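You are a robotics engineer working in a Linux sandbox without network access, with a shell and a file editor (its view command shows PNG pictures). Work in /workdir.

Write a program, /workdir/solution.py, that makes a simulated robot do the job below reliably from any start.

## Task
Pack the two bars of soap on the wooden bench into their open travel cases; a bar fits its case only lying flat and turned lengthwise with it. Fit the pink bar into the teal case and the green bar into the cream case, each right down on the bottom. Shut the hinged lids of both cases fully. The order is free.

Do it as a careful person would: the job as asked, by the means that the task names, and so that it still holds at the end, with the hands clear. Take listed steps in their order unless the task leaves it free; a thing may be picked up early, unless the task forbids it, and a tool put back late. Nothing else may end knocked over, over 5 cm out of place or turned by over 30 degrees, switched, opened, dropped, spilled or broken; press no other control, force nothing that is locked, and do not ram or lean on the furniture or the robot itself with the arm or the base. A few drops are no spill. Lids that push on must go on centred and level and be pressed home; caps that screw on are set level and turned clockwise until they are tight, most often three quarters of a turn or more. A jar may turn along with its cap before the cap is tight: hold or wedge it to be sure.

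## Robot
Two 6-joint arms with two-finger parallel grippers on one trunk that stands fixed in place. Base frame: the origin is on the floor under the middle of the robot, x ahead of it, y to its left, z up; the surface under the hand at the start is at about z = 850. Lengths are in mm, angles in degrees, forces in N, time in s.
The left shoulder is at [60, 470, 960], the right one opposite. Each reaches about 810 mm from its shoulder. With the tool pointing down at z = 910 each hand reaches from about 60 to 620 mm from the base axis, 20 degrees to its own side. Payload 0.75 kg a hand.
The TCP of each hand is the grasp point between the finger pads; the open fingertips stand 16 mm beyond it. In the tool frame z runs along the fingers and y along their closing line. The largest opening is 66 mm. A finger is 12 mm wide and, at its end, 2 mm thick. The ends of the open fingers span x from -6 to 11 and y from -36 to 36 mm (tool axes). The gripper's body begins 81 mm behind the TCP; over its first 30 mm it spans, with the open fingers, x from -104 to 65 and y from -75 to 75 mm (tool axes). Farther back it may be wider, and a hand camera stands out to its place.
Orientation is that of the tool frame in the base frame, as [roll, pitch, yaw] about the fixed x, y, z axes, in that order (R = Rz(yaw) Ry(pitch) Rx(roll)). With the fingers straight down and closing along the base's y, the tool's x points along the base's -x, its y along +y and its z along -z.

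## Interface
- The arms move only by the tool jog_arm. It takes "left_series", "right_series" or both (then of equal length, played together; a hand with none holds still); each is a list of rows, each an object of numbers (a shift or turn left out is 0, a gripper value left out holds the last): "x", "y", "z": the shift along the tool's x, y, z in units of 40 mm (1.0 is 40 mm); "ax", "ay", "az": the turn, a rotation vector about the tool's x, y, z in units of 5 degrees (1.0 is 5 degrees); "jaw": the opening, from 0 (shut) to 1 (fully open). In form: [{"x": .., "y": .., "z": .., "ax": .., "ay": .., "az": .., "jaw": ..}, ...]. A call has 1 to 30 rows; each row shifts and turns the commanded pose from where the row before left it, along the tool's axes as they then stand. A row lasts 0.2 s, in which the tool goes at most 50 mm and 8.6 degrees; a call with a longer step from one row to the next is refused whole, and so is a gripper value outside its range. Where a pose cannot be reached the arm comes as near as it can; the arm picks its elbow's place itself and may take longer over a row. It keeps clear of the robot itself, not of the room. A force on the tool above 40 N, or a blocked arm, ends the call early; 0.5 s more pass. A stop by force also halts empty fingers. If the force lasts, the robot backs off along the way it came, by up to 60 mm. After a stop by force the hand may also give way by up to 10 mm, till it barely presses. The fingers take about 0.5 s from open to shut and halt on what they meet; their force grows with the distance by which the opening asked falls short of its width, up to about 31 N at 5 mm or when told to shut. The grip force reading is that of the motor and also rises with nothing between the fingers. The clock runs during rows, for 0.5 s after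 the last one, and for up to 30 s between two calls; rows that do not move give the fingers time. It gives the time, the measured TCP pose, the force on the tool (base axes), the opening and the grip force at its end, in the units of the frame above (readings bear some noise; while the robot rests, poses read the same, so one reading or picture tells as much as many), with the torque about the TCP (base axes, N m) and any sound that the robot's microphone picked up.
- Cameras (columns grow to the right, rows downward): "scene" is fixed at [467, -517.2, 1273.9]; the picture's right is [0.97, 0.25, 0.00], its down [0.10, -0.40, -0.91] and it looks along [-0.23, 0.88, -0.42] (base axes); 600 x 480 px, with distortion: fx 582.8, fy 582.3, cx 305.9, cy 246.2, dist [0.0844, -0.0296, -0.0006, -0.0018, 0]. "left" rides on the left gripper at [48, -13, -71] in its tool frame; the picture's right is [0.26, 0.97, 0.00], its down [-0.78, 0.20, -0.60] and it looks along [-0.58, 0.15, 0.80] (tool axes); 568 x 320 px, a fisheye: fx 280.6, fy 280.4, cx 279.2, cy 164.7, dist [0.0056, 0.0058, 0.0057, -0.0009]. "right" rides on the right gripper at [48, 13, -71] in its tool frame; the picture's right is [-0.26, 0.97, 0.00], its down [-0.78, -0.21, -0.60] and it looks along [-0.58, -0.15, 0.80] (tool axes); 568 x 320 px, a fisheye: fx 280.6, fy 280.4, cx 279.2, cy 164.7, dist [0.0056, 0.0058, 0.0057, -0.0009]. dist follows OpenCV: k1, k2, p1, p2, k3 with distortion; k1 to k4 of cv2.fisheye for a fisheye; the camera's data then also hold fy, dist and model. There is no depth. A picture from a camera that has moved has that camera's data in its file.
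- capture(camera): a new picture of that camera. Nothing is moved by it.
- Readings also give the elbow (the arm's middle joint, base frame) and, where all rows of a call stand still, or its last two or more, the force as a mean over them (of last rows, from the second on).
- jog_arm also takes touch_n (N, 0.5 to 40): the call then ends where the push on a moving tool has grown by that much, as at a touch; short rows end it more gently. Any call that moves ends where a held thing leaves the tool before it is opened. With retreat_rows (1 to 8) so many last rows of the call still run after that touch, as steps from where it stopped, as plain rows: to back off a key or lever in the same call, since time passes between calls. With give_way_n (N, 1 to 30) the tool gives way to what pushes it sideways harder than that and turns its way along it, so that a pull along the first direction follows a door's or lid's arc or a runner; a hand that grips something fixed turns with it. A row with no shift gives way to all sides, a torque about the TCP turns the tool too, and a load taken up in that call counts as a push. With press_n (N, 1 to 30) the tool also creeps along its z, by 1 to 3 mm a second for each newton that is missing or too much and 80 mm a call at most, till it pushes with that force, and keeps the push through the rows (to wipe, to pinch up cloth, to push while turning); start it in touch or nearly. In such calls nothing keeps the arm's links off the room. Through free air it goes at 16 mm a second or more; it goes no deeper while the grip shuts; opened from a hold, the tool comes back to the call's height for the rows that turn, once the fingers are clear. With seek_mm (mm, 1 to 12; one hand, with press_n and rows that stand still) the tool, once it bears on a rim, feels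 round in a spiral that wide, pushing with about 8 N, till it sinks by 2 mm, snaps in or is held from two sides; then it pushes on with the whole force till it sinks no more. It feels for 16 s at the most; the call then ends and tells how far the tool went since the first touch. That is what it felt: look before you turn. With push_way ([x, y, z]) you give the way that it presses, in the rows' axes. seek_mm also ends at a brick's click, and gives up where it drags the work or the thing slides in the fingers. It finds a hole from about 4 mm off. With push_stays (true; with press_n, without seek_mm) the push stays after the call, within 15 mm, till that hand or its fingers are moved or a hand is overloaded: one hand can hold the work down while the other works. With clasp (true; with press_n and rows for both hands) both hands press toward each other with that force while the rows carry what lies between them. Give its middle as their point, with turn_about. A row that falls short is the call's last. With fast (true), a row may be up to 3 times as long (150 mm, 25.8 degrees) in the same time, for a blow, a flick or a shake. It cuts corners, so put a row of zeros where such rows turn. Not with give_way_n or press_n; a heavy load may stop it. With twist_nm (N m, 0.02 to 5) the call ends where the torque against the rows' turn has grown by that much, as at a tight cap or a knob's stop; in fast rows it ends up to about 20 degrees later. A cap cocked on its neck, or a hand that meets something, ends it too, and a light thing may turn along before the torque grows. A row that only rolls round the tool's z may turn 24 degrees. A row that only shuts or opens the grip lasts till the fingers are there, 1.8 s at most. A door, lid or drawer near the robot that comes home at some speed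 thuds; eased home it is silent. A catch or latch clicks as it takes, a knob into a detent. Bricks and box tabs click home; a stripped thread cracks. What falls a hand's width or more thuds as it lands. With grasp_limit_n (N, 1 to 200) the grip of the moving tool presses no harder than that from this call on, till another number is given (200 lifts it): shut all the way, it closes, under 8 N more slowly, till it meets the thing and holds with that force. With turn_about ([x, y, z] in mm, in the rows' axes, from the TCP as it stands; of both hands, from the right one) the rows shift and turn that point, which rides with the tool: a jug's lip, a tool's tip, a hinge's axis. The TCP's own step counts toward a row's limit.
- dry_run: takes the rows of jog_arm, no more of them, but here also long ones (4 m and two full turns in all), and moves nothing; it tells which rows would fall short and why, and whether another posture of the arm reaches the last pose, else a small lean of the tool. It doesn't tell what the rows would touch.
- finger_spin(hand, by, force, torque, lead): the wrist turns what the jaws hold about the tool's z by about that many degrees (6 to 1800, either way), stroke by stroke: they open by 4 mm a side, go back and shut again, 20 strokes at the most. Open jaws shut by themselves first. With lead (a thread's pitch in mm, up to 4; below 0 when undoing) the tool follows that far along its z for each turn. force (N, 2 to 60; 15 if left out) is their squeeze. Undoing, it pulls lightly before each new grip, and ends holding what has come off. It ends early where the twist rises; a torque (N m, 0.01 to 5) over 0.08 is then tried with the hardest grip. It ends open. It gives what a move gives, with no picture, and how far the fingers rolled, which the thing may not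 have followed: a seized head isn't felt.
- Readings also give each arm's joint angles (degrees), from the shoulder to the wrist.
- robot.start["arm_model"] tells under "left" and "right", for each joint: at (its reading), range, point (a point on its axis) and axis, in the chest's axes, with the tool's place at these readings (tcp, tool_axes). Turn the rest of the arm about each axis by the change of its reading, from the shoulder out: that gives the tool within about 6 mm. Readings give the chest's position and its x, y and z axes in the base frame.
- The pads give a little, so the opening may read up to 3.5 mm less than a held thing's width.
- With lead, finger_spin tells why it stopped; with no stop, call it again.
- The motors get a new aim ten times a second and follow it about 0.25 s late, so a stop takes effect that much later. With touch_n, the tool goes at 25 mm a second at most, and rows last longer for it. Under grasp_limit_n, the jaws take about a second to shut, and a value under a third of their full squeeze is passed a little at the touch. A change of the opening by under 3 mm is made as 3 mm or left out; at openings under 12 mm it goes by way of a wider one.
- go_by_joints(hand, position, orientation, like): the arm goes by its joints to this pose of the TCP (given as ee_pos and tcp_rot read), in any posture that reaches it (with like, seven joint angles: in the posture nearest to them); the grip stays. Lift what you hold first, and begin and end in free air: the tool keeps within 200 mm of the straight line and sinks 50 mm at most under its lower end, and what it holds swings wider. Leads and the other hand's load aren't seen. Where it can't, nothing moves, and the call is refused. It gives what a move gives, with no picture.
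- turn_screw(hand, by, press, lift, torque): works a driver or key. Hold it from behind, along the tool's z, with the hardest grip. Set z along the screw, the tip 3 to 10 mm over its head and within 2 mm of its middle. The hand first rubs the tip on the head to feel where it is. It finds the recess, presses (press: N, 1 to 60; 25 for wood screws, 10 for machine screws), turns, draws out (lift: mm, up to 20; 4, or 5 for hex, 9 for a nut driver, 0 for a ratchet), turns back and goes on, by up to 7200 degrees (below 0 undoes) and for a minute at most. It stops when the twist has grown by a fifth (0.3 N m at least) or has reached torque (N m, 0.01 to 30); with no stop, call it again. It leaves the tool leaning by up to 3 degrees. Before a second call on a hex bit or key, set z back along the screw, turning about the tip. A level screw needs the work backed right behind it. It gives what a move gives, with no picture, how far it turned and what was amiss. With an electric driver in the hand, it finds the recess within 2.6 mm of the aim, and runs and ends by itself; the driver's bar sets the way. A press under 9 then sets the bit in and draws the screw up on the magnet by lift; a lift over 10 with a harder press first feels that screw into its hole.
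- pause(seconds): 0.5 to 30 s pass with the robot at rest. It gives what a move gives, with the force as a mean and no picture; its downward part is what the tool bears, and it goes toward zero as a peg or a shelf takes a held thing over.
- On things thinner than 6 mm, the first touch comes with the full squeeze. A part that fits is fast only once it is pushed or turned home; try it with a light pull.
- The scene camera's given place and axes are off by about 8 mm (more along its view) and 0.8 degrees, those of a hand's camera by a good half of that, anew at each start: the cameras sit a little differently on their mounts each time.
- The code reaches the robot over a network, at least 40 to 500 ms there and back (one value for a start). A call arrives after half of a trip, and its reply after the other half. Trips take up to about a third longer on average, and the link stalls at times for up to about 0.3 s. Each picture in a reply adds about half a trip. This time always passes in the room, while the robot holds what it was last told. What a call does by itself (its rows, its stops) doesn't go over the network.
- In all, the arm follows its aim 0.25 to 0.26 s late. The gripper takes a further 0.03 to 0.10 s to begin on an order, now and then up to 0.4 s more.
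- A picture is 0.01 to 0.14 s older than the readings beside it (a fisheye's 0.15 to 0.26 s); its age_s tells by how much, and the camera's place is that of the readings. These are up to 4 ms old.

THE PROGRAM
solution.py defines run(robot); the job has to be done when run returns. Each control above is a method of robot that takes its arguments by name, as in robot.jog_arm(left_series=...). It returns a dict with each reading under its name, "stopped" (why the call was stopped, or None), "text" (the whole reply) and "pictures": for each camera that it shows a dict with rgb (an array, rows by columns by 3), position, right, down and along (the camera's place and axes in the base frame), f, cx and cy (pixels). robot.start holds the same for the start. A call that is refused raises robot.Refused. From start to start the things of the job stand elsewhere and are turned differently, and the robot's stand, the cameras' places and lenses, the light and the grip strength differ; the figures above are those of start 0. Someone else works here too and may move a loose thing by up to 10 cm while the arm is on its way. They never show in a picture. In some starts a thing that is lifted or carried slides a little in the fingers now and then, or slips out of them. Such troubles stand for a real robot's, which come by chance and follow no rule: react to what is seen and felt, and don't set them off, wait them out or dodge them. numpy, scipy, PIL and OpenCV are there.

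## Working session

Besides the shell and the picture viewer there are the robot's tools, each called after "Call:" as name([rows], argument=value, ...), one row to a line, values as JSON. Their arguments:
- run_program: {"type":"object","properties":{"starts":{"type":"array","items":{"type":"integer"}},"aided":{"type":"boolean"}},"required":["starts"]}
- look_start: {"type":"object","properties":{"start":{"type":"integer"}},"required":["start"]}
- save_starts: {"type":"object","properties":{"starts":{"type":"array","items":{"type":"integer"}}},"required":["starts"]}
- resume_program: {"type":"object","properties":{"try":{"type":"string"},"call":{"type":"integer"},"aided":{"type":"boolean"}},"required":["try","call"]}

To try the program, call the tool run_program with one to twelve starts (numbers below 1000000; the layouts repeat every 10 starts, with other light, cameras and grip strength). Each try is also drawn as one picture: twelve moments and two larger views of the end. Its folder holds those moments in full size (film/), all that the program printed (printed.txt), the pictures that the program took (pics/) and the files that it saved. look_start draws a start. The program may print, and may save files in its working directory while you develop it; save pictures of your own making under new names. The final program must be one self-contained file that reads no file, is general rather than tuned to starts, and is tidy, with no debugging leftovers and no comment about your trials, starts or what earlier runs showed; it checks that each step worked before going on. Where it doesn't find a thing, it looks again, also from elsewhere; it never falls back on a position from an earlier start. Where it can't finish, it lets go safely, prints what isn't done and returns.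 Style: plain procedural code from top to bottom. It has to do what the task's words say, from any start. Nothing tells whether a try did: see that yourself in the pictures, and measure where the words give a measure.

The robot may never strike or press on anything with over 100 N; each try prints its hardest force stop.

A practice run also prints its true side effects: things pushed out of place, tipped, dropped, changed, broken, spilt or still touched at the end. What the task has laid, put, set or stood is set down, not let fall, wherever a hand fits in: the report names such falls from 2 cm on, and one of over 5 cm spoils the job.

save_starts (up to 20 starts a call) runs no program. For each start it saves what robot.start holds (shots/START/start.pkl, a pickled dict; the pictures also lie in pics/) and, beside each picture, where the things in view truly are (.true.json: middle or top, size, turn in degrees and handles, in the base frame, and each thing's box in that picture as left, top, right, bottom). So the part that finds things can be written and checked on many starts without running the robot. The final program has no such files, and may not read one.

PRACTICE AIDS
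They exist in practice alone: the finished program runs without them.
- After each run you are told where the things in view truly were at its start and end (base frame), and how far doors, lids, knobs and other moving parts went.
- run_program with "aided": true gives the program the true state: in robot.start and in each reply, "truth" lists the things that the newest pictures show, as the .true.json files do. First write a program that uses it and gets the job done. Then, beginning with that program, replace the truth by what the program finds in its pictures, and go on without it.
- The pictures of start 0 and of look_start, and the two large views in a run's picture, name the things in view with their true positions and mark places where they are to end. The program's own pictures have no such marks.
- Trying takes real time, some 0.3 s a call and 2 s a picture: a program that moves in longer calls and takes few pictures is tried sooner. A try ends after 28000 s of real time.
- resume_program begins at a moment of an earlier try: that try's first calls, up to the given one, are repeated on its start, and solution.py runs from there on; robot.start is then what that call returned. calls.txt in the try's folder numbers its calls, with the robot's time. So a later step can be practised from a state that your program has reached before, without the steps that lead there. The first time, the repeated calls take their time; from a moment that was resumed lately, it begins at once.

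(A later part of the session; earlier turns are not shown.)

Call:
run_program(starts=[3,4,5,6,7,8,9,11], aided=true)

```text
start 3: the program ran to its end; ended at 213 s after 120 calls; force stops 0; side effects: none; picture: runs/012_start3/film.png
truly, at the start (base frame, mm): soap bar middle [412.0, 328.0, 863.0], turned 24.0 degrees; soap case top [462.0, 124.0, 854.0], turned -50.0 degrees; soap case lid middle [503.0, 159.0, 905.0], turned to 125.3 degrees (shut 0.0, open 130.0); soap bar middle [303.0, -192.0, 863.0], turned -97.0 degrees; soap case top [438.0, -16.0, 854.0], turned 43.0 degrees; soap case lid middle [401.0, 23.0, 905.0], turned to 125.3 degrees (shut 0.0, open 130.0); soap case middle [438.0, -16.0, 865.0], turned 43.0 degrees; soap case middle [462.0, 124.0, 865.0], turned -50.0 degrees; vitamin tablet middle [569.0, 160.0, 857.0], turned -90.0 degrees; vitamin tablet middle [569.0, 180.0, 857.0], turned -90.0 degrees; vitamin tablet middle [569.0, 200.0, 857.0], turned -90.0 degrees; sponge middle [560.0, -210.0, 866.0]; tablet dish middle [580.0, 180.0, 857.0], turned -90.0 degrees; vitamin tablet middle [591.0, 160.0, 857.0], turned -90.0 degrees; vitamin tablet middle [591.0, 180.0, 857.0], turned -90.0 degrees; vitamin tablet middle [591.0, 200.0, 857.0], turned -90.0 degrees
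truly, at the end (base frame, mm): soap bar middle [461.0, 123.0, 867.0], turned -50.0 degrees; soap case top [461.0, 122.0, 854.0], turned -50.0 degrees; soap case lid middle [460.0, 121.0, 884.0], turned to -0.0 degrees (shut 0.0, open 130.0); soap bar middle [437.0, -16.0, 867.0], turned -137.0 degrees; soap case top [437.0, -16.0, 854.0], turned 43.0 degrees; soap case lid middle [437.0, -16.0, 884.0], turned to 0.0 degrees (shut 0.0, open 130.0); rinse cup middle [560.0, -410.0, 893.0], turned -90.0 degrees; nail brush middle [560.0, -300.0, 867.0], turned 5.0 degrees; sponge middle [560.0, -210.0, 866.0]; soap case middle [461.0, 122.0, 865.0], turned -50.0 degrees; vitamin tablet middle [569.0, 200.0, 857.0], turned -90.0 degrees; vitamin tablet middle [569.0, 180.0, 857.0], turned -90.0 degrees
truly, parts that move: soap case lid turns from 0 (shut) to 130 (open) degrees: 125.3 at the start, 125.3 to 125.3 on the way, 125.3 at the end; soap case lid turns from 0 (shut) to 130 (open) degrees: 125.3 at the start, 125.3 to 125.3 on the way, 125.3 at the end; crusher lever turns from 0 (shut) to 85 (open) degrees: 85 at the start, 85 to 85 on the way, 85 at the end; yellow wednesday lid turns from 0 (shut) to 115 (open) degrees: -0 at the start, -0 to -0 on the way, -0 at the end; yellow monday lid turns from 0 (shut) to 115 (open) degrees: -0 at the start, -0 to -0 on the way, -0 at the end; yellow tuesday lid turns from 0 (shut) to 115 (open) degrees: -0 at the start, -0 to -0 on the way, -0 at the end; yellow saturday lid turns from 0 (shut) to 115 (open) degrees: -0 at the start, -0 to -0 on the way, -0 at the end; yellow friday lid turns from 0 (shut) to 115 (open) degrees: -0 at the start, -0 to -0 on the way, -0 at the end
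cpu 12 calls 120 clock 212.9

start 4: the program ran to its end; ended at 205 s after 120 calls; force stops 0; side effects: none; picture: runs/012_start4/film.png
truly, at the start (base frame, mm): soap bar middle [346.0, 415.0, 863.0], turned 139.0 degrees; soap case top [405.0, 205.0, 854.0], turned 122.0 degrees; soap case lid middle [359.0, 177.0, 905.0], turned to 125.3 degrees (shut 0.0, open 130.0); soap bar middle [316.0, -129.0, 863.0], turned 87.0 degrees; soap case top [391.0, 5.0, 854.0], turned 179.0 degrees; soap case lid middle [390.0, -49.0, 905.0], turned to 125.3 degrees (shut 0.0, open 130.0); soap case middle [391.0, 5.0, 865.0], turned 179.0 degrees; soap case middle [405.0, 205.0, 865.0], turned 122.0 degrees; vitamin tablet middle [534.0, 202.0, 857.0], turned -90.0 degrees; vitamin tablet middle [534.0, 162.0, 857.0], turned -90.0 degrees; vitamin tablet middle [534.0, 182.0, 857.0], turned -90.0 degrees; vitamin tablet middle [556.0, 202.0, 857.0], turned -90.0 degrees; tablet dish middle [545.0, 182.0, 857.0], turned -90.0 degrees; rechargeable battery middle [531.0, 535.0, 861.0], turned 180.0 degrees; crusher lever middle [655.0, -100.0, 968.0], turned to 85.0 degrees (shut 0.0, open 85.0); rechargeable battery middle [552.0, 535.0, 861.0], turned 180.0 degrees
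truly, at the end (base frame, mm): soap case top [408.0, 206.0, 854.0], turned 122.0 degrees; soap case lid middle [408.0, 206.0, 884.0], turned to -0.0 degrees (shut 0.0, open 130.0); soap bar middle [391.0, 4.0, 867.0], turned -1.0 degrees; soap case top [391.0, 4.0, 854.0], turned 179.0 degrees; soap case lid middle [391.0, 4.0, 884.0], turned to -0.0 degrees (shut 0.0, open 130.0); rinse cup middle [560.0, -460.0, 893.0], turned -90.0 degrees; rechargeable battery middle [531.0, 535.0, 861.0], turned 180.0 degrees; nail brush middle [560.0, -350.0, 867.0], turned 5.0 degrees; rechargeable battery middle [552.0, 535.0, 861.0], turned 180.0 degrees; soap case middle [408.0, 206.0, 865.0], turned 122.0 degrees; cell dish middle [562.0, 535.0, 858.0], turned -90.0 degrees; rechargeable battery middle [573.0, 535.0, 861.0], turned 180.0 degrees; sponge middle [560.0, -260.0, 866.0]; rechargeable battery middle [594.0, 535.0, 861.0], turned 180.0 degrees; measuring jug middle [571.0, 701.0, 913.0], turned -30.0 degrees; vitamin tablet middle [534.0, 202.0, 857.0], turned -90.0 degrees
truly, parts that move: soap case lid turns from 0 (shut) to 130 (open) degrees: 125.3 at the start, 125.3 to 125.3 on the way, 125.3 at the end; soap case lid turns from 0 (shut) to 130 (open) degrees: 125.3 at the start, 125.3 to 125.3 on the way, 125.3 at the end; crusher lever turns from 0 (shut) to 85 (open) degrees: 85 at the start, 85 to 85 on the way, 85 at the end; yellow tuesday lid turns from 0 (shut) to 115 (open) degrees: -0 at the start, -0 to -0 on the way, -0 at the end; yellow monday lid turns from 0 (shut) to 115 (open) degrees: -0 at the start, -0 to -0 on the way, -0 at the end; yellow wednesday lid turns from 0 (shut) to 115 (open) degrees: -0 at the start, -0 to -0 on the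 way, -0 at the end; yellow thursday lid turns from 0 (shut) to 115 (open) degrees: -0 at the start, -0 to -0 on the way, -0 at the end; soap case lid turns from 0 (shut) to 130 (open) degrees: 80.4 at the start, 80.3 to 80.4 on the way, 80.3 at the end
cpu 10 calls 120 clock 204.8

start 5: the program ran to its end; ended at 292 s after 181 calls; force stops 0; side effects: none; picture: runs/012_start5/film.png
truly, at the start (base frame, mm): soap bar middle [390.0, 311.0, 863.0], turned -154.0 degrees; soap case top [535.0, 209.0, 854.0], turned 7.0 degrees; soap case lid middle [528.0, 262.0, 905.0], turned to 125.3 degrees (shut 0.0, open 130.0); soap bar middle [450.0, -44.0, 863.0], turned 157.0 degrees; soap case top [481.0, 82.0, 854.0], turned -129.0 degrees; soap case lid middle [523.0, 48.0, 905.0], turned to 125.3 degrees (shut 0.0, open 130.0); soap case middle [535.0, 209.0, 865.0], turned 7.0 degrees; vitamin tablet middle [584.0, 279.0, 857.0], turned -90.0 degrees; vitamin tablet middle [584.0, 299.0, 857.0], turned -90.0 degrees; vitamin tablet middle [584.0, 319.0, 857.0], turned -90.0 degrees; tablet dish middle [595.0, 299.0, 857.0], turned -90.0 degrees; soap case middle [481.0, 82.0, 865.0], turned -129.0 degrees; vitamin tablet middle [606.0, 279.0, 857.0], turned -90.0 degrees; vitamin tablet middle [606.0, 299.0, 857.0], turned -90.0 degrees; vitamin tablet middle [606.0, 319.0, 857.0], turned -90.0 degrees; yellow thursday lid middle [683.0, 269.0, 872.0], turned to -0.0 degrees (shut 0.0, open 115.0)
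truly, at the end (base frame, mm): soap bar middle [536.0, 209.0, 867.0], turned 7.0 degrees; soap case top [535.0, 209.0, 854.0], turned 7.0 degrees; soap case lid middle [535.0, 209.0, 884.0], turned to -0.0 degrees (shut 0.0, open 130.0); soap bar middle [480.0, 82.0, 867.0], turned -129.0 degrees; soap case top [481.0, 82.0, 854.0], turned -129.0 degrees; soap case lid middle [480.0, 82.0, 884.0], turned to -0.0 degrees (shut 0.0, open 130.0); rinse cup middle [610.0, -460.0, 893.0], turned -90.0 degrees; vitamin tablet middle [584.0, 319.0, 857.0], turned -90.0 degrees; nail brush middle [610.0, -350.0, 867.0], turned 5.0 degrees; vitamin tablet middle [584.0, 299.0, 857.0], turned -90.0 degrees; vitamin tablet middle [584.0, 279.0, 857.0], turned -90.0 degrees; vitamin tablet middle [606.0, 319.0, 857.0], turned -90.0 degrees; tablet dish middle [595.0, 299.0, 857.0], turned -90.0 degrees; soap case middle [535.0, 209.0, 865.0], turned 7.0 degrees; vitamin tablet middle [606.0, 299.0, 857.0], turned -90.0 degrees; vitamin tablet middle [606.0, 279.0, 857.0], turned -90.0 degrees
truly, parts that move: soap case lid turns from 0 (shut) to 130 (open) degrees: 125.3 at the start, -0 to 126.5 on the way, -0 at the end; soap case lid turns from 0 (shut) to 130 (open) degrees: 125.3 at the start, 125.3 to 125.4 on the way, 125.4 at the end; yellow thursday lid turns from 0 (shut) to 115 (open) degrees: -0 at the start, -0 to -0 on the way, -0 at the end; yellow friday lid turns from 0 (shut) to 115 (open) degrees: -0 at the start, -0 to -0 on the way, -0 at the end; first aid drawer slides from 0 (shut) to 328 (open) mm: 0 at the start, 0 to 0 on the way, 0 at the end; yellow sunday lid turns from 0 (shut) to 115 (open) degrees: -0 at the start, -0 to -0 on the way, -0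 at the end; yellow saturday lid turns from 0 (shut) to 115 (open) degrees: -0 at the start, -0 to -0 on the way, -0 at the end; yellow wednesday lid turns from 0 (shut) to 115 (open) degrees: -0 at the start, -0 to -0 on the way, -0 at the end
cpu 15 calls 181 clock 292.2

start 6: the program ran to its end; ended at 240 s after 119 calls; force stops 0; side effects: none; picture: runs/012_start6/film.png
truly, at the start (base frame, mm): soap bar middle [345.0, 292.0, 863.0], turned 134.0 degrees; soap case top [460.0, 42.0, 854.0], turned 87.0 degrees; soap case lid middle [406.0, 44.0, 905.0], turned to 125.3 degrees (shut 0.0, open 130.0); soap bar middle [313.0, -197.0, 863.0], turned 56.0 degrees; soap case top [433.0, -107.0, 854.0], turned -83.0 degrees; soap case lid middle [486.0, -101.0, 905.0], turned to 125.3 degrees (shut 0.0, open 130.0); soap case middle [433.0, -107.0, 865.0], turned -83.0 degrees; soap case middle [460.0, 42.0, 865.0], turned 87.0 degrees; vitamin tablet middle [534.0, 99.0, 857.0], turned -90.0 degrees; vitamin tablet middle [534.0, 79.0, 857.0], turned -90.0 degrees; vitamin tablet middle [534.0, 59.0, 857.0], turned -90.0 degrees; tablet dish middle [545.0, 79.0, 857.0], turned -90.0 degrees; vitamin tablet middle [556.0, 99.0, 857.0], turned -90.0 degrees; vitamin tablet middle [556.0, 79.0, 857.0], turned -90.0 degrees; vitamin tablet middle [556.0, 59.0, 857.0], turned -90.0 degrees; sponge middle [560.0, -260.0, 866.0]
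truly, at the end (base frame, mm): soap case top [460.0, 42.0, 854.0], turned 88.0 degrees; soap case lid middle [461.0, 42.0, 884.0], turned to -0.0 degrees (shut 0.0, open 130.0); soap bar middle [433.0, -106.0, 867.0], turned 100.0 degrees; soap case top [433.0, -106.0, 854.0], turned -82.0 degrees; soap case lid middle [432.0, -106.0, 884.0], turned to -0.0 degrees (shut 0.0, open 130.0); rinse cup middle [560.0, -460.0, 893.0], turned -90.0 degrees; rechargeable battery middle [531.0, 535.0, 861.0], turned 180.0 degrees; nail brush middle [560.0, -350.0, 867.0], turned 5.0 degrees; rechargeable battery middle [552.0, 535.0, 861.0], turned 180.0 degrees; cell dish middle [562.0, 535.0, 858.0], turned -90.0 degrees; rechargeable battery middle [573.0, 535.0, 861.0], turned 180.0 degrees; sponge middle [560.0, -260.0, 866.0]; measuring jug middle [571.0, 701.0, 913.0], turned -30.0 degrees; soap case middle [433.0, -106.0, 865.0], turned -82.0 degrees
truly, parts that move: soap case lid turns from 0 (shut) to 130 (open) degrees: 125.3 at the start, -0 to 125.5 on the way, -0 at the end; soap case lid turns from 0 (shut) to 130 (open) degrees: 125.3 at the start, 125.3 to 125.4 on the way, 125.4 at the end; crusher lever turns from 0 (shut) to 85 (open) degrees: 85 at the start, 85 to 85 on the way, 85 at the end; yellow tuesday lid turns from 0 (shut) to 115 (open) degrees: -0 at the start, -0 to -0 on the way, -0 at the end; yellow wednesday lid turns from 0 (shut) to 115 (open) degrees: -0 at the start, -0 to -0 on the way, -0 at the end; yellow thursday lid turns from 0 (shut) to 115 (open) degrees: -0 at the start, -0 to -0 on the way, -0 at the end; yellow friday lid turns from 0 (shut) to 115 (open) degrees: -0 at the start, -0 to -0 on the way, -0 at the end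; soap case lid turns from 0 (shut) to 130 (open) degrees: 125.4 at the start, 125.4 to 125.4 on the way, 125.4 at the end
cpu 10 calls 119 clock 239.8

start 7: the program ran to its end; ended at 182 s after 111 calls; force stops 0; side effects: none; picture: runs/012_start7/film.png
truly, at the start (base frame, mm): soap bar middle [291.0, 217.0, 863.0], turned 166.0 degrees; soap case top [357.0, 74.0, 854.0], turned -149.0 degrees; soap case lid middle [385.0, 28.0, 905.0], turned to 125.3 degrees (shut 0.0, open 130.0); soap bar middle [313.0, -262.0, 863.0], turned 31.0 degrees; soap case top [337.0, -104.0, 854.0], turned 21.0 degrees; soap case lid middle [317.0, -54.0, 905.0], turned to 125.3 degrees (shut 0.0, open 130.0); soap case middle [337.0, -104.0, 865.0], turned 21.0 degrees; soap case middle [357.0, 74.0, 865.0], turned -149.0 degrees; vitamin tablet middle [491.0, 110.0, 857.0], turned -90.0 degrees; vitamin tablet middle [491.0, 130.0, 857.0], turned -90.0 degrees; sponge middle [560.0, -260.0, 866.0]; vitamin tablet middle [491.0, 150.0, 857.0], turned -90.0 degrees; tablet dish middle [502.0, 130.0, 857.0], turned -90.0 degrees; vitamin tablet middle [513.0, 110.0, 857.0], turned -90.0 degrees; vitamin tablet middle [513.0, 130.0, 857.0], turned -90.0 degrees; vitamin tablet middle [513.0, 150.0, 857.0], turned -90.0 degrees
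truly, at the end (base frame, mm): soap bar middle [358.0, 74.0, 867.0], turned -149.0 degrees; soap case top [357.0, 74.0, 854.0], turned -149.0 degrees; soap case lid middle [385.0, 28.0, 905.0], turned to 125.3 degrees (shut 0.0, open 130.0); soap case top [338.0, -106.0, 854.0], turned 22.0 degrees; soap case lid middle [338.0, -107.0, 884.0], turned to 0.1 degrees (shut 0.0, open 130.0); rinse cup middle [560.0, -460.0, 893.0], turned -90.0 degrees; rechargeable battery middle [552.0, 535.0, 861.0], turned 180.0 degrees; nail brush middle [560.0, -350.0, 867.0], turned 5.0 degrees; cell dish middle [562.0, 535.0, 858.0], turned -90.0 degrees; rechargeable battery middle [573.0, 535.0, 861.0], turned 180.0 degrees; rechargeable battery middle [594.0, 535.0, 861.0], turned 180.0 degrees; sponge middle [560.0, -260.0, 866.0]; soap case middle [338.0, -106.0, 865.0], turned 22.0 degrees; measuring jug middle [571.0, 701.0, 913.0], turned -30.0 degrees; vitamin tablet middle [491.0, 150.0, 857.0], turned -90.0 degrees; vitamin tablet middle [513.0, 150.0, 857.0], turned -90.0 degrees
truly, parts that move: soap case lid turns from 0 (shut) to 130 (open) degrees: 125.3 at the start, 125.3 to 125.3 on the way, 125.3 at the end; soap case lid turns from 0 (shut) to 130 (open) degrees: 125.3 at the start, 125.3 to 125.3 on the way, 125.3 at the end; crusher lever turns from 0 (shut) to 85 (open) degrees: 85 at the start, 85 to 85 on the way, 85 at the end; yellow sunday lid turns from 0 (shut) to 115 (open) degrees: -0 at the start, -0 to -0 on the way, -0 at the end; yellow saturday lid turns from 0 (shut) to 115 (open) degrees: -0 at the start, -0 to -0 on the way, -0 at the end; first aid drawer slides from 0 (shut) to 328 (open) mm: 0 at the start, 0 to 0 on the way, 0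 at the end; yellow monday lid turns from 0 (shut) to 115 (open) degrees: -0 at the start, -0 to -0 on the way, -0 at the end; yellow friday lid turns from 0 (shut) to 115 (open) degrees: -0 at the start, -0 to -0 on the way, -0 at the end
Not done: the pink bar is not in the teal case.
Not done: the teal case is not shut.
cpu 13 calls 111 clock 181.9

start 8: the program ran to its end; ended at 215 s after 125 calls; force stops 0; side effects: none; picture: runs/012_start8/film.png
truly, at the start (base frame, mm): soap bar middle [316.0, 199.0, 863.0], turned 12.0 degrees; soap case top [414.0, 97.0, 854.0], turned 68.0 degrees; soap case lid middle [364.0, 117.0, 905.0], turned to 125.3 degrees (shut 0.0, open 130.0); soap bar middle [319.0, -208.0, 863.0], turned 93.0 degrees; soap case top [436.0, -44.0, 854.0], turned 147.0 degrees; soap case lid middle [407.0, -89.0, 905.0], turned to 125.3 degrees (shut 0.0, open 130.0); soap case middle [436.0, -44.0, 865.0], turned 147.0 degrees; soap case middle [414.0, 97.0, 865.0], turned 68.0 degrees; sponge middle [560.0, -260.0, 866.0]; crusher lever middle [655.0, -100.0, 968.0], turned to 85.0 degrees (shut 0.0, open 85.0); vitamin tablet middle [534.0, 79.0, 857.0], turned -90.0 degrees; vitamin tablet middle [534.0, 99.0, 857.0], turned -90.0 degrees; vitamin tablet middle [556.0, 79.0, 857.0], turned -90.0 degrees; nail brush middle [560.0, -350.0, 867.0], turned 5.0 degrees; yellow sunday lid middle [633.0, -21.0, 872.0], turned to -0.0 degrees (shut 0.0, open 115.0); tablet dish middle [545.0, 99.0, 857.0], turned -90.0 degrees
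truly, at the end (base frame, mm): soap bar middle [415.0, 97.0, 867.0], turned -112.0 degrees; soap case top [414.0, 96.0, 854.0], turned 68.0 degrees; soap case lid middle [415.0, 96.0, 884.0], turned to -0.0 degrees (shut 0.0, open 130.0); soap bar middle [437.0, -46.0, 867.0], turned -32.0 degrees; soap case top [436.0, -44.0, 854.0], turned 147.0 degrees; soap case lid middle [436.0, -44.0, 884.0], turned to 0.0 degrees (shut 0.0, open 130.0); rinse cup middle [560.0, -460.0, 893.0], turned -90.0 degrees; nail brush middle [560.0, -350.0, 867.0], turned 5.0 degrees; sponge middle [560.0, -260.0, 866.0]; soap case middle [414.0, 96.0, 865.0], turned 68.0 degrees
truly, parts that move: soap case lid turns from 0 (shut) to 130 (open) degrees: 125.3 at the start, 80.1 to 126.7 on the way, 80.1 at the end; soap case lid turns from 0 (shut) to 130 (open) degrees: 125.3 at the start, 0 to 125.3 on the way, 0 at the end; crusher lever turns from 0 (shut) to 85 (open) degrees: 85 at the start, 85 to 85 on the way, 85 at the end; yellow sunday lid turns from 0 (shut) to 115 (open) degrees: -0 at the start, -0 to -0 on the way, -0 at the end; yellow monday lid turns from 0 (shut) to 115 (open) degrees: -0 at the start, -0 to -0 on the way, -0 at the end; yellow tuesday lid turns from 0 (shut) to 115 (open) degrees: -0 at the start, -0 to -0 on the way, -0 at the end; first aid drawer slides from 0 (shut) to 328 (open) mm: 0 at the start, 0 to 0 on the way, 0 at the end; yellow wednesday lid turns from 0 (shut) to 115 (open) degrees: -0 at the start, -0 to -0 on the way, -0 at the end
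cpu 13 calls 125 clock 214.6

start 9: the program ran to its end; ended at 220 s after 137 calls; force stops 0; side effects: none; picture: runs/012_start9/film.png
truly, at the start (base frame, mm): soap bar middle [269.0, 244.0, 863.0], turned -8.0 degrees; soap case top [410.0, 27.0, 854.0], turned 3.0 degrees; soap case lid middle [407.0, 81.0, 905.0], turned to 125.3 degrees (shut 0.0, open 130.0); soap bar middle [254.0, -260.0, 863.0], turned -78.0 degrees; soap case top [351.0, -136.0, 854.0], turned 99.0 degrees; soap case lid middle [298.0, -145.0, 905.0], turned to 125.3 degrees (shut 0.0, open 130.0); soap case middle [410.0, 27.0, 865.0], turned 3.0 degrees; vitamin tablet middle [417.0, 130.0, 857.0], turned -90.0 degrees; vitamin tablet middle [417.0, 150.0, 857.0], turned -90.0 degrees; tablet dish middle [428.0, 130.0, 857.0], turned -90.0 degrees; vitamin tablet middle [439.0, 130.0, 857.0], turned -90.0 degrees; soap case middle [351.0, -136.0, 865.0], turned 99.0 degrees; vitamin tablet middle [439.0, 150.0, 857.0], turned -90.0 degrees; yellow friday lid middle [516.0, 70.0, 872.0], turned to -0.0 degrees (shut 0.0, open 115.0); yellow saturday lid middle [516.0, 40.0, 872.0], turned to -0.0 degrees (shut 0.0, open 115.0); yellow thursday lid middle [516.0, 100.0, 872.0], turned to -0.0 degrees (shut 0.0, open 115.0)
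truly, at the end (base frame, mm): soap case top [410.0, 27.0, 854.0], turned 3.0 degrees; soap case lid middle [410.0, 27.0, 884.0], turned to -0.0 degrees (shut 0.0, open 130.0); soap case top [351.0, -136.0, 854.0], turned 100.0 degrees; soap case lid middle [351.0, -136.0, 884.0], turned to -0.0 degrees (shut 0.0, open 130.0); rinse cup middle [560.0, -460.0, 893.0], turned -90.0 degrees; rechargeable battery middle [531.0, 535.0, 861.0], turned 180.0 degrees; nail brush middle [560.0, -350.0, 867.0], turned 5.0 degrees; rechargeable battery middle [552.0, 535.0, 861.0], turned 180.0 degrees; cell dish middle [562.0, 535.0, 858.0], turned -90.0 degrees; rechargeable battery middle [573.0, 535.0, 861.0], turned 180.0 degrees; soap case middle [351.0, -136.0, 865.0], turned 100.0 degrees; sponge middle [560.0, -260.0, 866.0]; rechargeable battery middle [594.0, 535.0, 861.0], turned 180.0 degrees; vitamin tablet middle [417.0, 150.0, 857.0], turned -90.0 degrees; vitamin tablet middle [439.0, 150.0, 857.0], turned -90.0 degrees; yellow monday lid middle [516.0, 190.0, 872.0], turned to -0.0 degrees (shut 0.0, open 115.0)
truly, parts that move: soap case lid turns from 0 (shut) to 130 (open) degrees: 125.3 at the start, -0 to 125.3 on the way, -0 at the end; soap case lid turns from 0 (shut) to 130 (open) degrees: 125.3 at the start, -0 to 125.7 on the way, -0 at the end; yellow friday lid turns from 0 (shut) to 115 (open) degrees: -0 at the start, -0 to -0 on the way, -0 at the end; yellow saturday lid turns from 0 (shut) to 115 (open) degrees: -0 at the start, -0 to -0 on the way, -0 at the end; yellow thursday lid turns from 0 (shut) to 115 (open) degrees: -0 at the start, -0 to -0 on the way, -0 at the end; yellow sunday lid turns from 0 (shut) to 115 (open) degrees: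 -0 at the start, -0 to -0 on the way, -0 at the end; yellow monday lid turns from 0 (shut) to 115 (open) degrees: -0 at the start, -0 to -0 on the way, -0 at the end; yellow tuesday lid turns from 0 (shut) to 115 (open) degrees: -0 at the start, -0 to -0 on the way, -0 at the end
cpu 10 calls 137 clock 219.7

start 11: the program ran to its end; ended at 216 s after 124 calls; force stops 0; side effects: none; picture: runs/012_start11/film.png
truly, at the start (base frame, mm): soap bar middle [308.0, 454.0, 863.0], turned -143.0 degrees; soap case top [449.0, 254.0, 854.0], turned 109.0 degrees; soap case lid middle [398.0, 236.0, 905.0], turned to 125.3 degrees (shut 0.0, open 130.0); soap bar middle [274.0, -66.0, 863.0], turned -11.0 degrees; soap case top [494.0, 17.0, 854.0], turned 18.0 degrees; soap case lid middle [477.0, 68.0, 905.0], turned to 125.3 degrees (shut 0.0, open 130.0); soap case middle [449.0, 254.0, 865.0], turned 109.0 degrees; soap case middle [494.0, 17.0, 865.0], turned 18.0 degrees; vitamin tablet middle [534.0, 253.0, 857.0], turned -90.0 degrees; vitamin tablet middle [534.0, 233.0, 857.0], turned -90.0 degrees; vitamin tablet middle [534.0, 213.0, 857.0], turned -90.0 degrees; tablet dish middle [545.0, 233.0, 857.0], turned -90.0 degrees; vitamin tablet middle [556.0, 253.0, 857.0], turned -90.0 degrees; vitamin tablet middle [556.0, 233.0, 857.0], turned -90.0 degrees; vitamin tablet middle [556.0, 213.0, 857.0], turned -90.0 degrees; crusher lever middle [655.0, -50.0, 968.0], turned to 85.0 degrees (shut 0.0, open 85.0)
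truly, at the end (base frame, mm): soap case lid middle [450.0, 254.0, 884.0], turned to -0.0 degrees (shut 0.0, open 130.0); soap case top [495.0, 16.0, 854.0], turned 18.0 degrees; soap case lid middle [495.0, 15.0, 884.0], turned to -0.0 degrees (shut 0.0, open 130.0); soap case middle [450.0, 254.0, 865.0], turned 109.0 degrees; rinse cup middle [560.0, -410.0, 893.0], turned -90.0 degrees; rechargeable battery middle [531.0, 585.0, 861.0], turned 180.0 degrees; rechargeable battery middle [552.0, 585.0, 861.0], turned 180.0 degrees; cell dish middle [562.0, 585.0, 858.0], turned -90.0 degrees; nail brush middle [560.0, -300.0, 867.0], turned 5.0 degrees; vitamin tablet middle [534.0, 253.0, 857.0], turned -90.0 degrees; rechargeable battery middle [573.0, 585.0, 861.0], turned 180.0 degrees; vitamin tablet middle [534.0, 233.0, 857.0], turned -90.0 degrees; vitamin tablet middle [556.0, 253.0, 857.0], turned -90.0 degrees; rechargeable battery middle [594.0, 585.0, 861.0], turned 180.0 degrees; tablet dish middle [545.0, 233.0, 857.0], turned -90.0 degrees; vitamin tablet middle [534.0, 213.0, 857.0], turned -90.0 degrees
truly, parts that move: soap case lid turns from 0 (shut) to 130 (open) degrees: 125.3 at the start, 125.3 to 125.3 on the way, 125.3 at the end; soap case lid turns from 0 (shut) to 130 (open) degrees: 125.3 at the start, 125.3 to 125.3 on the way, 125.3 at the end; crusher lever turns from 0 (shut) to 85 (open) degrees: 85 at the start, 85 to 85 on the way, 85 at the end; yellow monday lid turns from 0 (shut) to 115 (open) degrees: -0 at the start, -0 to -0 on the way, -0 at the end; yellow tuesday lid turns from 0 (shut) to 115 (open) degrees: -0 at the start, -0 to -0 on the way, -0 at the end; yellow wednesday lid turns from 0 (shut) to 115 (open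) degrees: -0 at the start, -0 to -0 on the way, -0 at the end; soap case lid turns from 0 (shut) to 130 (open) degrees: 125.7 at the start, 80.8 to 125.7 on the way, 80.8 at the end; yellow thursday lid turns from 0 (shut) to 115 (open) degrees: -0 at the start, -0 to -0 on the way, -0 at the end
cpu 9 calls 124 clock 215.9
```

```bash
cd /workdir && awk '/release left/{c++} c>=1' runs/012_start7/trace.txt | cut -c1-220 | head -16; echo ---5; grep -v "step \|travel.*True\|set_gap\|^= \|^locate" runs/012_start5/trace.txt | sed 's/TRUE.*//' | cut -c1-210 | sed -n 5,75p
```

```text
  release left
   set_gap left 55.0 -> None gap 53.4
   set_gap left 51.0 -> None gap 50.0
  = release True
 = place None
 step [361.2  78.9 921.7]y-148 -> True miss [ 1.2 -0.5  2. ] F [ 0.  -1.1 -8.4] #49
 set_gap left 66.0 -> None gap 66.0
 step [362.7  77.7 971.8]y-148 -> True miss [ 0.5 -0.1  1.5] F [-2.8  3.  -8.7] #51
 travel [337.1  37.1 972.2]y-148 -> True miss [-0.5  0.6  1.2] F [-13.2  23.   -7.6] #52
 obs19 #53 teal  0.78/0.94/1.7 | cream 0.19/0.97/1.7 | SEATED False 0.99/0.87/1.6 [ 1.6  0.2  4.6 -1.5 -2.9  1.6] | FOUND pink  [359.7  79.4 850. ]y32  lid124.4 lid125.9 TRUE lid125.3 lid125.3 [357.0, 74.0, 865.0] y-149 
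= transfer None
locate [teal case,pink bar]
= locate True
transfer pink bar
= transfer None
locate [teal case,pink bar]
---5
 obs2 #9 teal  1.00/1.00/1.0 | green 0.78/1.00/0.3 | cream 1.00/1.00/1.3 | FOUND pink  [388.5 311.4 850. ]y26  lid125.5 lid124.6 
transfer pink bar
 travel [ 589.9  248.1 1017. ]y7 -> False miss [-305.4  202.1   79.3] F [ 4.9 -1.6  1.6] #10
 obs3 #12 teal  0.76/0.96/1.3 | green 0.32/0.77/2.1! | no green | cream 0.25/0.98/2.6  lid124.7 lid125.0 
 pick left pink bar [ 3.5  0.  27.7]y180
  obs4 #14 pink  1.00/1.00/1.5 | teal  0.21/0.92/0.9 | cream 0.18/0.98/0.5  lid124.7 lid124.9 
  obs5 #16 pink  0.91/1.00/2.3 | teal  0.11/1.00/0.9  lid125.0 
  obs6 #18 pink  0.89/1.00/1.9   
  obs7 #20 pink  0.95/1.00/2.1   
  obs8 #24 pink  0.80/1.00/0.4 | teal  0.13/1.00/0.4 held [ 1.2  0.1 -1.1] [-0.1  0.5  0. ] gap 49.3 lid125.3 
 = pick pink bar
 place left pink bar [75,35,0]
  travel [537.6 141.  921.6]y8 -> False miss [-156.5  176.     0.1] F [ -1.   -1.  -11.3] #25
  obs9 #28 pink  0.79/0.99/0.8 | teal  0.14/0.99/0.9 | cream 0.31/0.67/1.0 held [ 1.3  0.3 -1.4] [ 0.7  0.  -0.2] gap 49.3 lid125.2 lid124.8 
  obs10 #30 pink  0.79/0.96/0.6 | teal  0.26/0.85/2.9 | cream 0.37/0.58/2.2 held [ 1.4  0.1 -1.3] [-0.1 -0.5 -0.2] gap 49.3 lid125.0 lid124.7 REL est [ 1.1  1.3 55.5] true [ 1.1  0.9 54. ] dyaw 0
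  obs11 #32 pink  0.78/0.96/0.3 | teal  0.26/0.93/2.2 | cream 0.32/0.44/1.9! | no cream held [ 1.5  0.1 -1.5] [ 0.  -0.1 -0. ] gap 49.3 lid124.9 REL est [-1.   0.4 50. ] true [-2.   0.2 49. ] dyaw 0
  obs12 #34 pink  0.78/0.96/0.3 | teal  0.15/0.77/1.1 | cream 0.26/0.50/2.0! | no cream held [ 1.5  0.  -1.6] [ 0.1 -0.  -0.1] gap 49.3 lid124.8 REL est [-0.8  0.1 39.3] true [-1.   0.1 38. ] dyaw 0
  obs13 #36 pink  0.78/0.87/0.5 | teal  0.19/0.88/1.7 | cream 0.24/0.57/2.1 held [ 1.6  0.1 -1.6] [ 0.2 -0.  -0.2] gap 49.3 lid124.8 lid125.0 REL est [ 0.8  0.5 32.3] true [ 0.1  1.  31. ] dyaw 0
  release left
  = release True
 = place None
 travel [ 585.6  257.3 1016.9]y9 -> False miss [-57.2 -40.9 -40.9] F [-5.3  2.6 -9. ] #41
 obs14 #44 teal  0.82/0.96/1.9 | green 0.37/0.95/1.6! | no green | cream 0.27/0.98/1.6 | SEATED True 1.00/0.86/1.4 [-1.5  0.6  3.6 -1.7  2.5 -1.3]  lid126.5 lid124.9 
shut teal case
 obs15 #46 teal  1.00/0.99/2.5 | green 0.13/0.00/0.0! | cream 0.76/0.66/2.4  lid126.0 lid124.9 
shut teal case
 obs16 #54 teal  0.94/0.99/0.8 | green 0.13/0.00/0.0! | cream 0.76/0.69/0.7  lid78.8 lid124.9 
 SOUND #58 click
 obs17 #62 teal  1.00/0.88/1.1 | cream 0.51/0.89/2.0  lid-2.5 lid124.9 
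 obs18 #64 teal  1.00/0.94/2.1 | cream 0.47/0.72/1.0  lid-2.5 lid124.9 
transfer green bar
 travel [528.7 143.7 947.7]y52 -> False miss [-23.7 104.3  25.6] F [0] #64
 obs19 #66 teal  1.00/0.81/2.0 | green 0.24/1.00/0.7! | cream 1.00/0.94/2.5  lid-2.3 lid124.9 
 pick left green bar [ 3.  -0.  27.8]y-0
  obs20 #68 teal  0.84/0.93/0.9 | green 1.00/1.00/2.9 | cream 0.41/0.72/2.1  lid-2.2 lid125.0 
  obs21 #70 teal  0.25/1.00/0.8! | green 0.66/1.00/1.4 | cream 0.57/0.69/2.5  lid125.0 
  obs22 #72 teal  0.17/0.94/1.0! | green 0.74/1.00/1.3 | cream 0.48/0.62/1.9  lid125.0 
  obs23 #74 teal  0.11/0.85/0.5! | green 0.95/0.99/0.9 | cream 0.35/0.47/2.5! | no cream   
  obs24 #78 green 0.85/0.87/0.3 | teal  0.23/0.96/0.8 | cream 0.59/0.67/2.0 held [-0.9  0.3 -1.3] [ -0.3 -25.1   0. ] gap 49.3 lid-2.2 lid125.0 
 = pick green bar
 place left green bar [75,35,0]
  obs25 #82 green 0.84/0.96/0.2 | cream 0.60/0.79/1.7 held [-1.   0.3 -1.3] [ -0.3 -24.8   0.1] gap 49.3 lid125.0 
  obs26 #84 green 0.85/0.92/0.4 | cream 0.46/0.76/2.4 held [-1.   0.3 -1.3] [  0.  -25.   -0.1] gap 49.3 lid125.1 
  obs27 #86 green 0.85/0.69/0.2 | cream 0.28/0.69/1.5 held [-1.   0.3 -1.3] [ -0.  -25.1   0. ] gap 49.3 lid125.1 REL est [-2.1 -0.1 57.3] true [-2.2 -0.5 58. ] dyaw 1
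  obs28 #88 green 0.85/0.60/0.2 | cream 0.29/0.73/1.9 held [-0.9  0.3 -1.3] [ -0.1 -25.1  -0.1] gap 49.3 lid125.2 REL est [-0.8 -0.5 50. ] true [-0.8 -0.6 50. ] dyaw 1
  obs29 #90 green 0.85/0.43/0.2! | cream 0.31/0.65/2.2 held [-0.9  0.3 -1.2] [ -0.1 -25.1  -0.1] gap 49.3 lid125.2 REL est [-0.4  0.3 39. ] true [-0.8 -0.6 39. ] dyaw 1
 = place None
 place left green bar [60,0]
  obs30 #94 green 0.85/0.92/0.2 | cream 0.50/0.76/1.5 held [-1.   0.3 -1.2] [ -0.3 -25.    0. ] gap 49.3 lid125.2 
  obs31 #96 green 0.85/0.81/0.2 | cream 0.31/0.73/1.8 held [-1.   0.3 -1.2] [ -0. -25.  -0.] gap 49.3 lid125.3 
  obs32 #98 green 0.85/0.55/0.2 | cream 0.31/0.66/1.0 held [-0.9  0.3 -1.1] [ -0.1 -24.8  -0.2] gap 49.3 lid125.3 REL est [ 0.8  0.5 51.3] true [ 0.8  0.6 51. ] dyaw 0
  obs33 #100 green 0.86/0.40/1.0! | cream 0.30/0.71/2.1 held [-0.9  0.3 -1. ] [ -0.1 -24.8  -0.2] gap 49.3 lid125.3 REL est [ 0.7 -1.  38.3] true [ 0.6 -0.8 33. ] dyaw 0
 = place None
 place left green bar [75,35,0]
  obs34 #103 green 0.86/0.98/0.7 | cream 0.52/0.82/1.3 held [1.2 0.4 3.3] [ -0.1 -26.3   0.1] gap 49.3 lid125.3 
  obs35 #105 green 0.86/0.90/0.2 | cream 0.51/0.78/1.4 held [1.2 0.3 3.3] [ -0.  -26.3   0.1] gap 49.3 lid125.4 
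  obs36 #107 green 0.86/0.69/0.1 | cream 0.31/0.76/1.4 held [1.3 0.4 3.4] [ -0.  -26.1  -0. ] gap 49.3 lid125.4 REL est [ 0.2  0.  57.3] true [ 0.  0. 57.] dyaw 0
  obs37 #110 green 0.86/0.60/0.2 | cream 0.29/0.66/1.3 held [1.3 0.4 3.3] [ -0.1 -26.3  -0. ] gap 49.3 lid125.4 REL est [ 0.3 -0.  51.4] true [ 0.  0. 51.] dyaw 0
  obs38 #112 green 0.87/0.42/0.3! | cream 0.31/0.70/1.5 held [1.3 0.4 3.3] [ -0.1 -26.3  -0. ] gap 49.3 lid125.4 REL est [-0.2 -0.6 40.2] true [-0.8 -0.6 40. ] dyaw 0
 = place None
 lay_down left 25
  obs39 #116 green 0.86/0.91/0.0 | teal  0.42/0.73/2.1 | cream 0.31/0.75/2.7 held [1.4 0.4 3.2] [ -0.1 -26.3  -0. ] gap 49.3 lid-2.2 lid125.4 
  obs40 #118 green 0.86/1.00/0.3 | teal  0.52/0.57/1.2 | cream 0.34/0.65/0.8 held [1.4 0.3 3.1] [ -0.3 -26.4  -0. ] gap 49.3 lid-2.1 lid125.4 
 = lay_down None
 obs41 #124 teal  0.21/1.00/0.6 | cream 1.00/0.96/1.4 | SEATED False 0.59/0.00/0.0  | FOUND green [377.3 118.9 850. ]y-1  lid-2.1 lid125.4 
transfer green bar
 travel [505.2 112.3 972.7]y52 -> False miss [-198.4   46.7   47. ] F [0] #124
 travel [509.8 122.9 994.8]y52 -> False miss [-203.1   36.    24.8] F [0] #124
 travel [ 514.5  133.6 1017. ]y52 -> False miss [-207.7   25.4    2.7] F [0] #124
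 obs42 #126 teal  1.00/0.80/1.3 | cream 1.00/0.93/2.3  lid-2.0 lid125.4 
 pick left green bar [ 3.5  0.  27.7]y180
```

```bash
cd /workdir && grep -h SEATED runs/01[12]_*/trace.txt | sed 's/.*SEATED/SEATED/; s/lid.*//' | grep -v "0.00/0.0" | head -50; grep -c FOUND runs/012_*/trace.txt; grep -h "SOUND\|STOPPED" runs/012_*/trace.txt | sed 's/#[0-9]*//' | sort | uniq -c
```

```text
SEATED True 0.88/0.97/0.5 [-0.8 -0.5  1.3  0.1 -0.5 -0. ]  
SEATED False 0.79/0.88/2.3 [-3.5 -1.6  6.9  2.1  0.7  0.1]  
SEATED True 0.71/0.99/0.8 [-0.6 -1.1  2.6 -0.1 -0.8 -0.1]  
SEATED True 0.70/0.96/0.9 [-0.3  1.2 -0.1 -0.5  2.9 -0.5]  
SEATED True 0.67/0.96/0.7 [-0.8  1.5  0.5  1.  -0.2  0.7]  
SEATED True 1.00/0.95/0.9 [ 1.2  0.8  3.  -0.7  0.  -0. ]  
SEATED True 0.66/0.94/1.3 [ 0.9  1.3  3.7  0.7  1.7 -1.2]  
SEATED False 0.64/0.69/1.0 [ 0.2 -1.1  1.4 -0.7  2.6 -1.5] | no green  
SEATED True 0.68/0.95/0.7 [ 0.5 -1.6  0.4 -1.2  0.6  0.3]  
SEATED True 0.80/0.98/0.8 [ 1.   1.4  0.7  0.8  1.  -0.6]  
SEATED True 0.68/0.89/0.9 [ 1.2  1.6  1.   1.1  0.8 -0.5]  
SEATED False 0.67/0.64/0.5 [ 1.   0.8 -0.3 -0.1  0.9 -0.7]  
SEATED False 1.00/0.76/1.6 [-1.9  0.8  2.7 -2.7  4.  -1.7] | no green  
SEATED True 0.88/0.95/0.5 [-0.6  0.3 -0.4  0.1  1.5  0.6]  
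SEATED True 0.69/0.94/0.3 [-0.3  0.5 -0.7  0.3  0.3  0. ]  
SEATED False 1.00/0.53/0.5 [-0.3  0.6  0.1  1.7  0.8 -0.1]  
SEATED True 0.99/0.94/0.7 [ 0.7  1.   1.8 -0.2 -0.4  0.3]  
SEATED True 0.63/0.76/1.0 [ 0.8 -0.4 -0.1 -1.3  3.1 -1.4]  
SEATED True 0.84/0.97/0.5 [-0.8  0.3  1.1  0.2 -1.2 -0.1]  
SEATED True 0.77/0.77/0.4 [-0.8 -0.1  0.1 -0.9  0.9  0.4]  
SEATED True 1.00/0.94/0.5 [-1.2 -0.2  1.1 -0.2  1.1 -0.4]  
SEATED True 0.78/0.90/0.3 [ 0.7  0.1 -0.2  0.2  0.9  0.1]  
SEATED True 1.00/0.86/1.4 [-1.5  0.6  3.6 -1.7  2.5 -1.3]  
SEATED True 0.73/0.91/0.3 [ 0.1 -0.4  0.2  0.9 -0.6 -0.2]  
SEATED True 0.72/0.95/0.5 [ 0.7  0.2  1.3 -0.3 -0.7 -0.1]  
SEATED True 1.00/0.83/0.5 [-0.4  0.   0.3  0.4  0.9  1.5]  
SEATED False 0.99/0.87/1.6 [ 1.6  0.2  4.6 -1.5 -2.9  1.6] | FOUND pink  [359.7  79.4 850. ]y32  
SEATED False 1.00/0.66/0.6 [-0.7  0.8  1.2 -0.5  1.3 -0.5] | no green  
SEATED True 0.81/0.95/0.4 [-0.6  0.5  0.   0.9  0.5  0.3]  
SEATED True 0.67/1.00/0.6 [ 1.1 -0.1  1.  -0.2 -1.5  0.3]  
SEATED True 0.68/0.96/0.6 [-1.1  1.  -0.1  1.   0.1  0.5]  
SEATED True 0.78/0.95/0.9 [-1.2 -0.4  2.7 -0.4 -1.5  0.3]  
SEATED True 0.69/0.95/1.1 [ 0.7  2.6 -0.5 -0.7 -0.1 -0.2]  
runs/012_start11/trace.txt:4
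runs/012_start3/trace.txt:2
runs/012_start4/trace.txt:3
runs/012_start5/trace.txt:3
runs/012_start6/trace.txt:2
runs/012_start7/trace.txt:4
runs/012_start8/trace.txt:2
runs/012_start9/trace.txt:3
     15  SOUND  click
```

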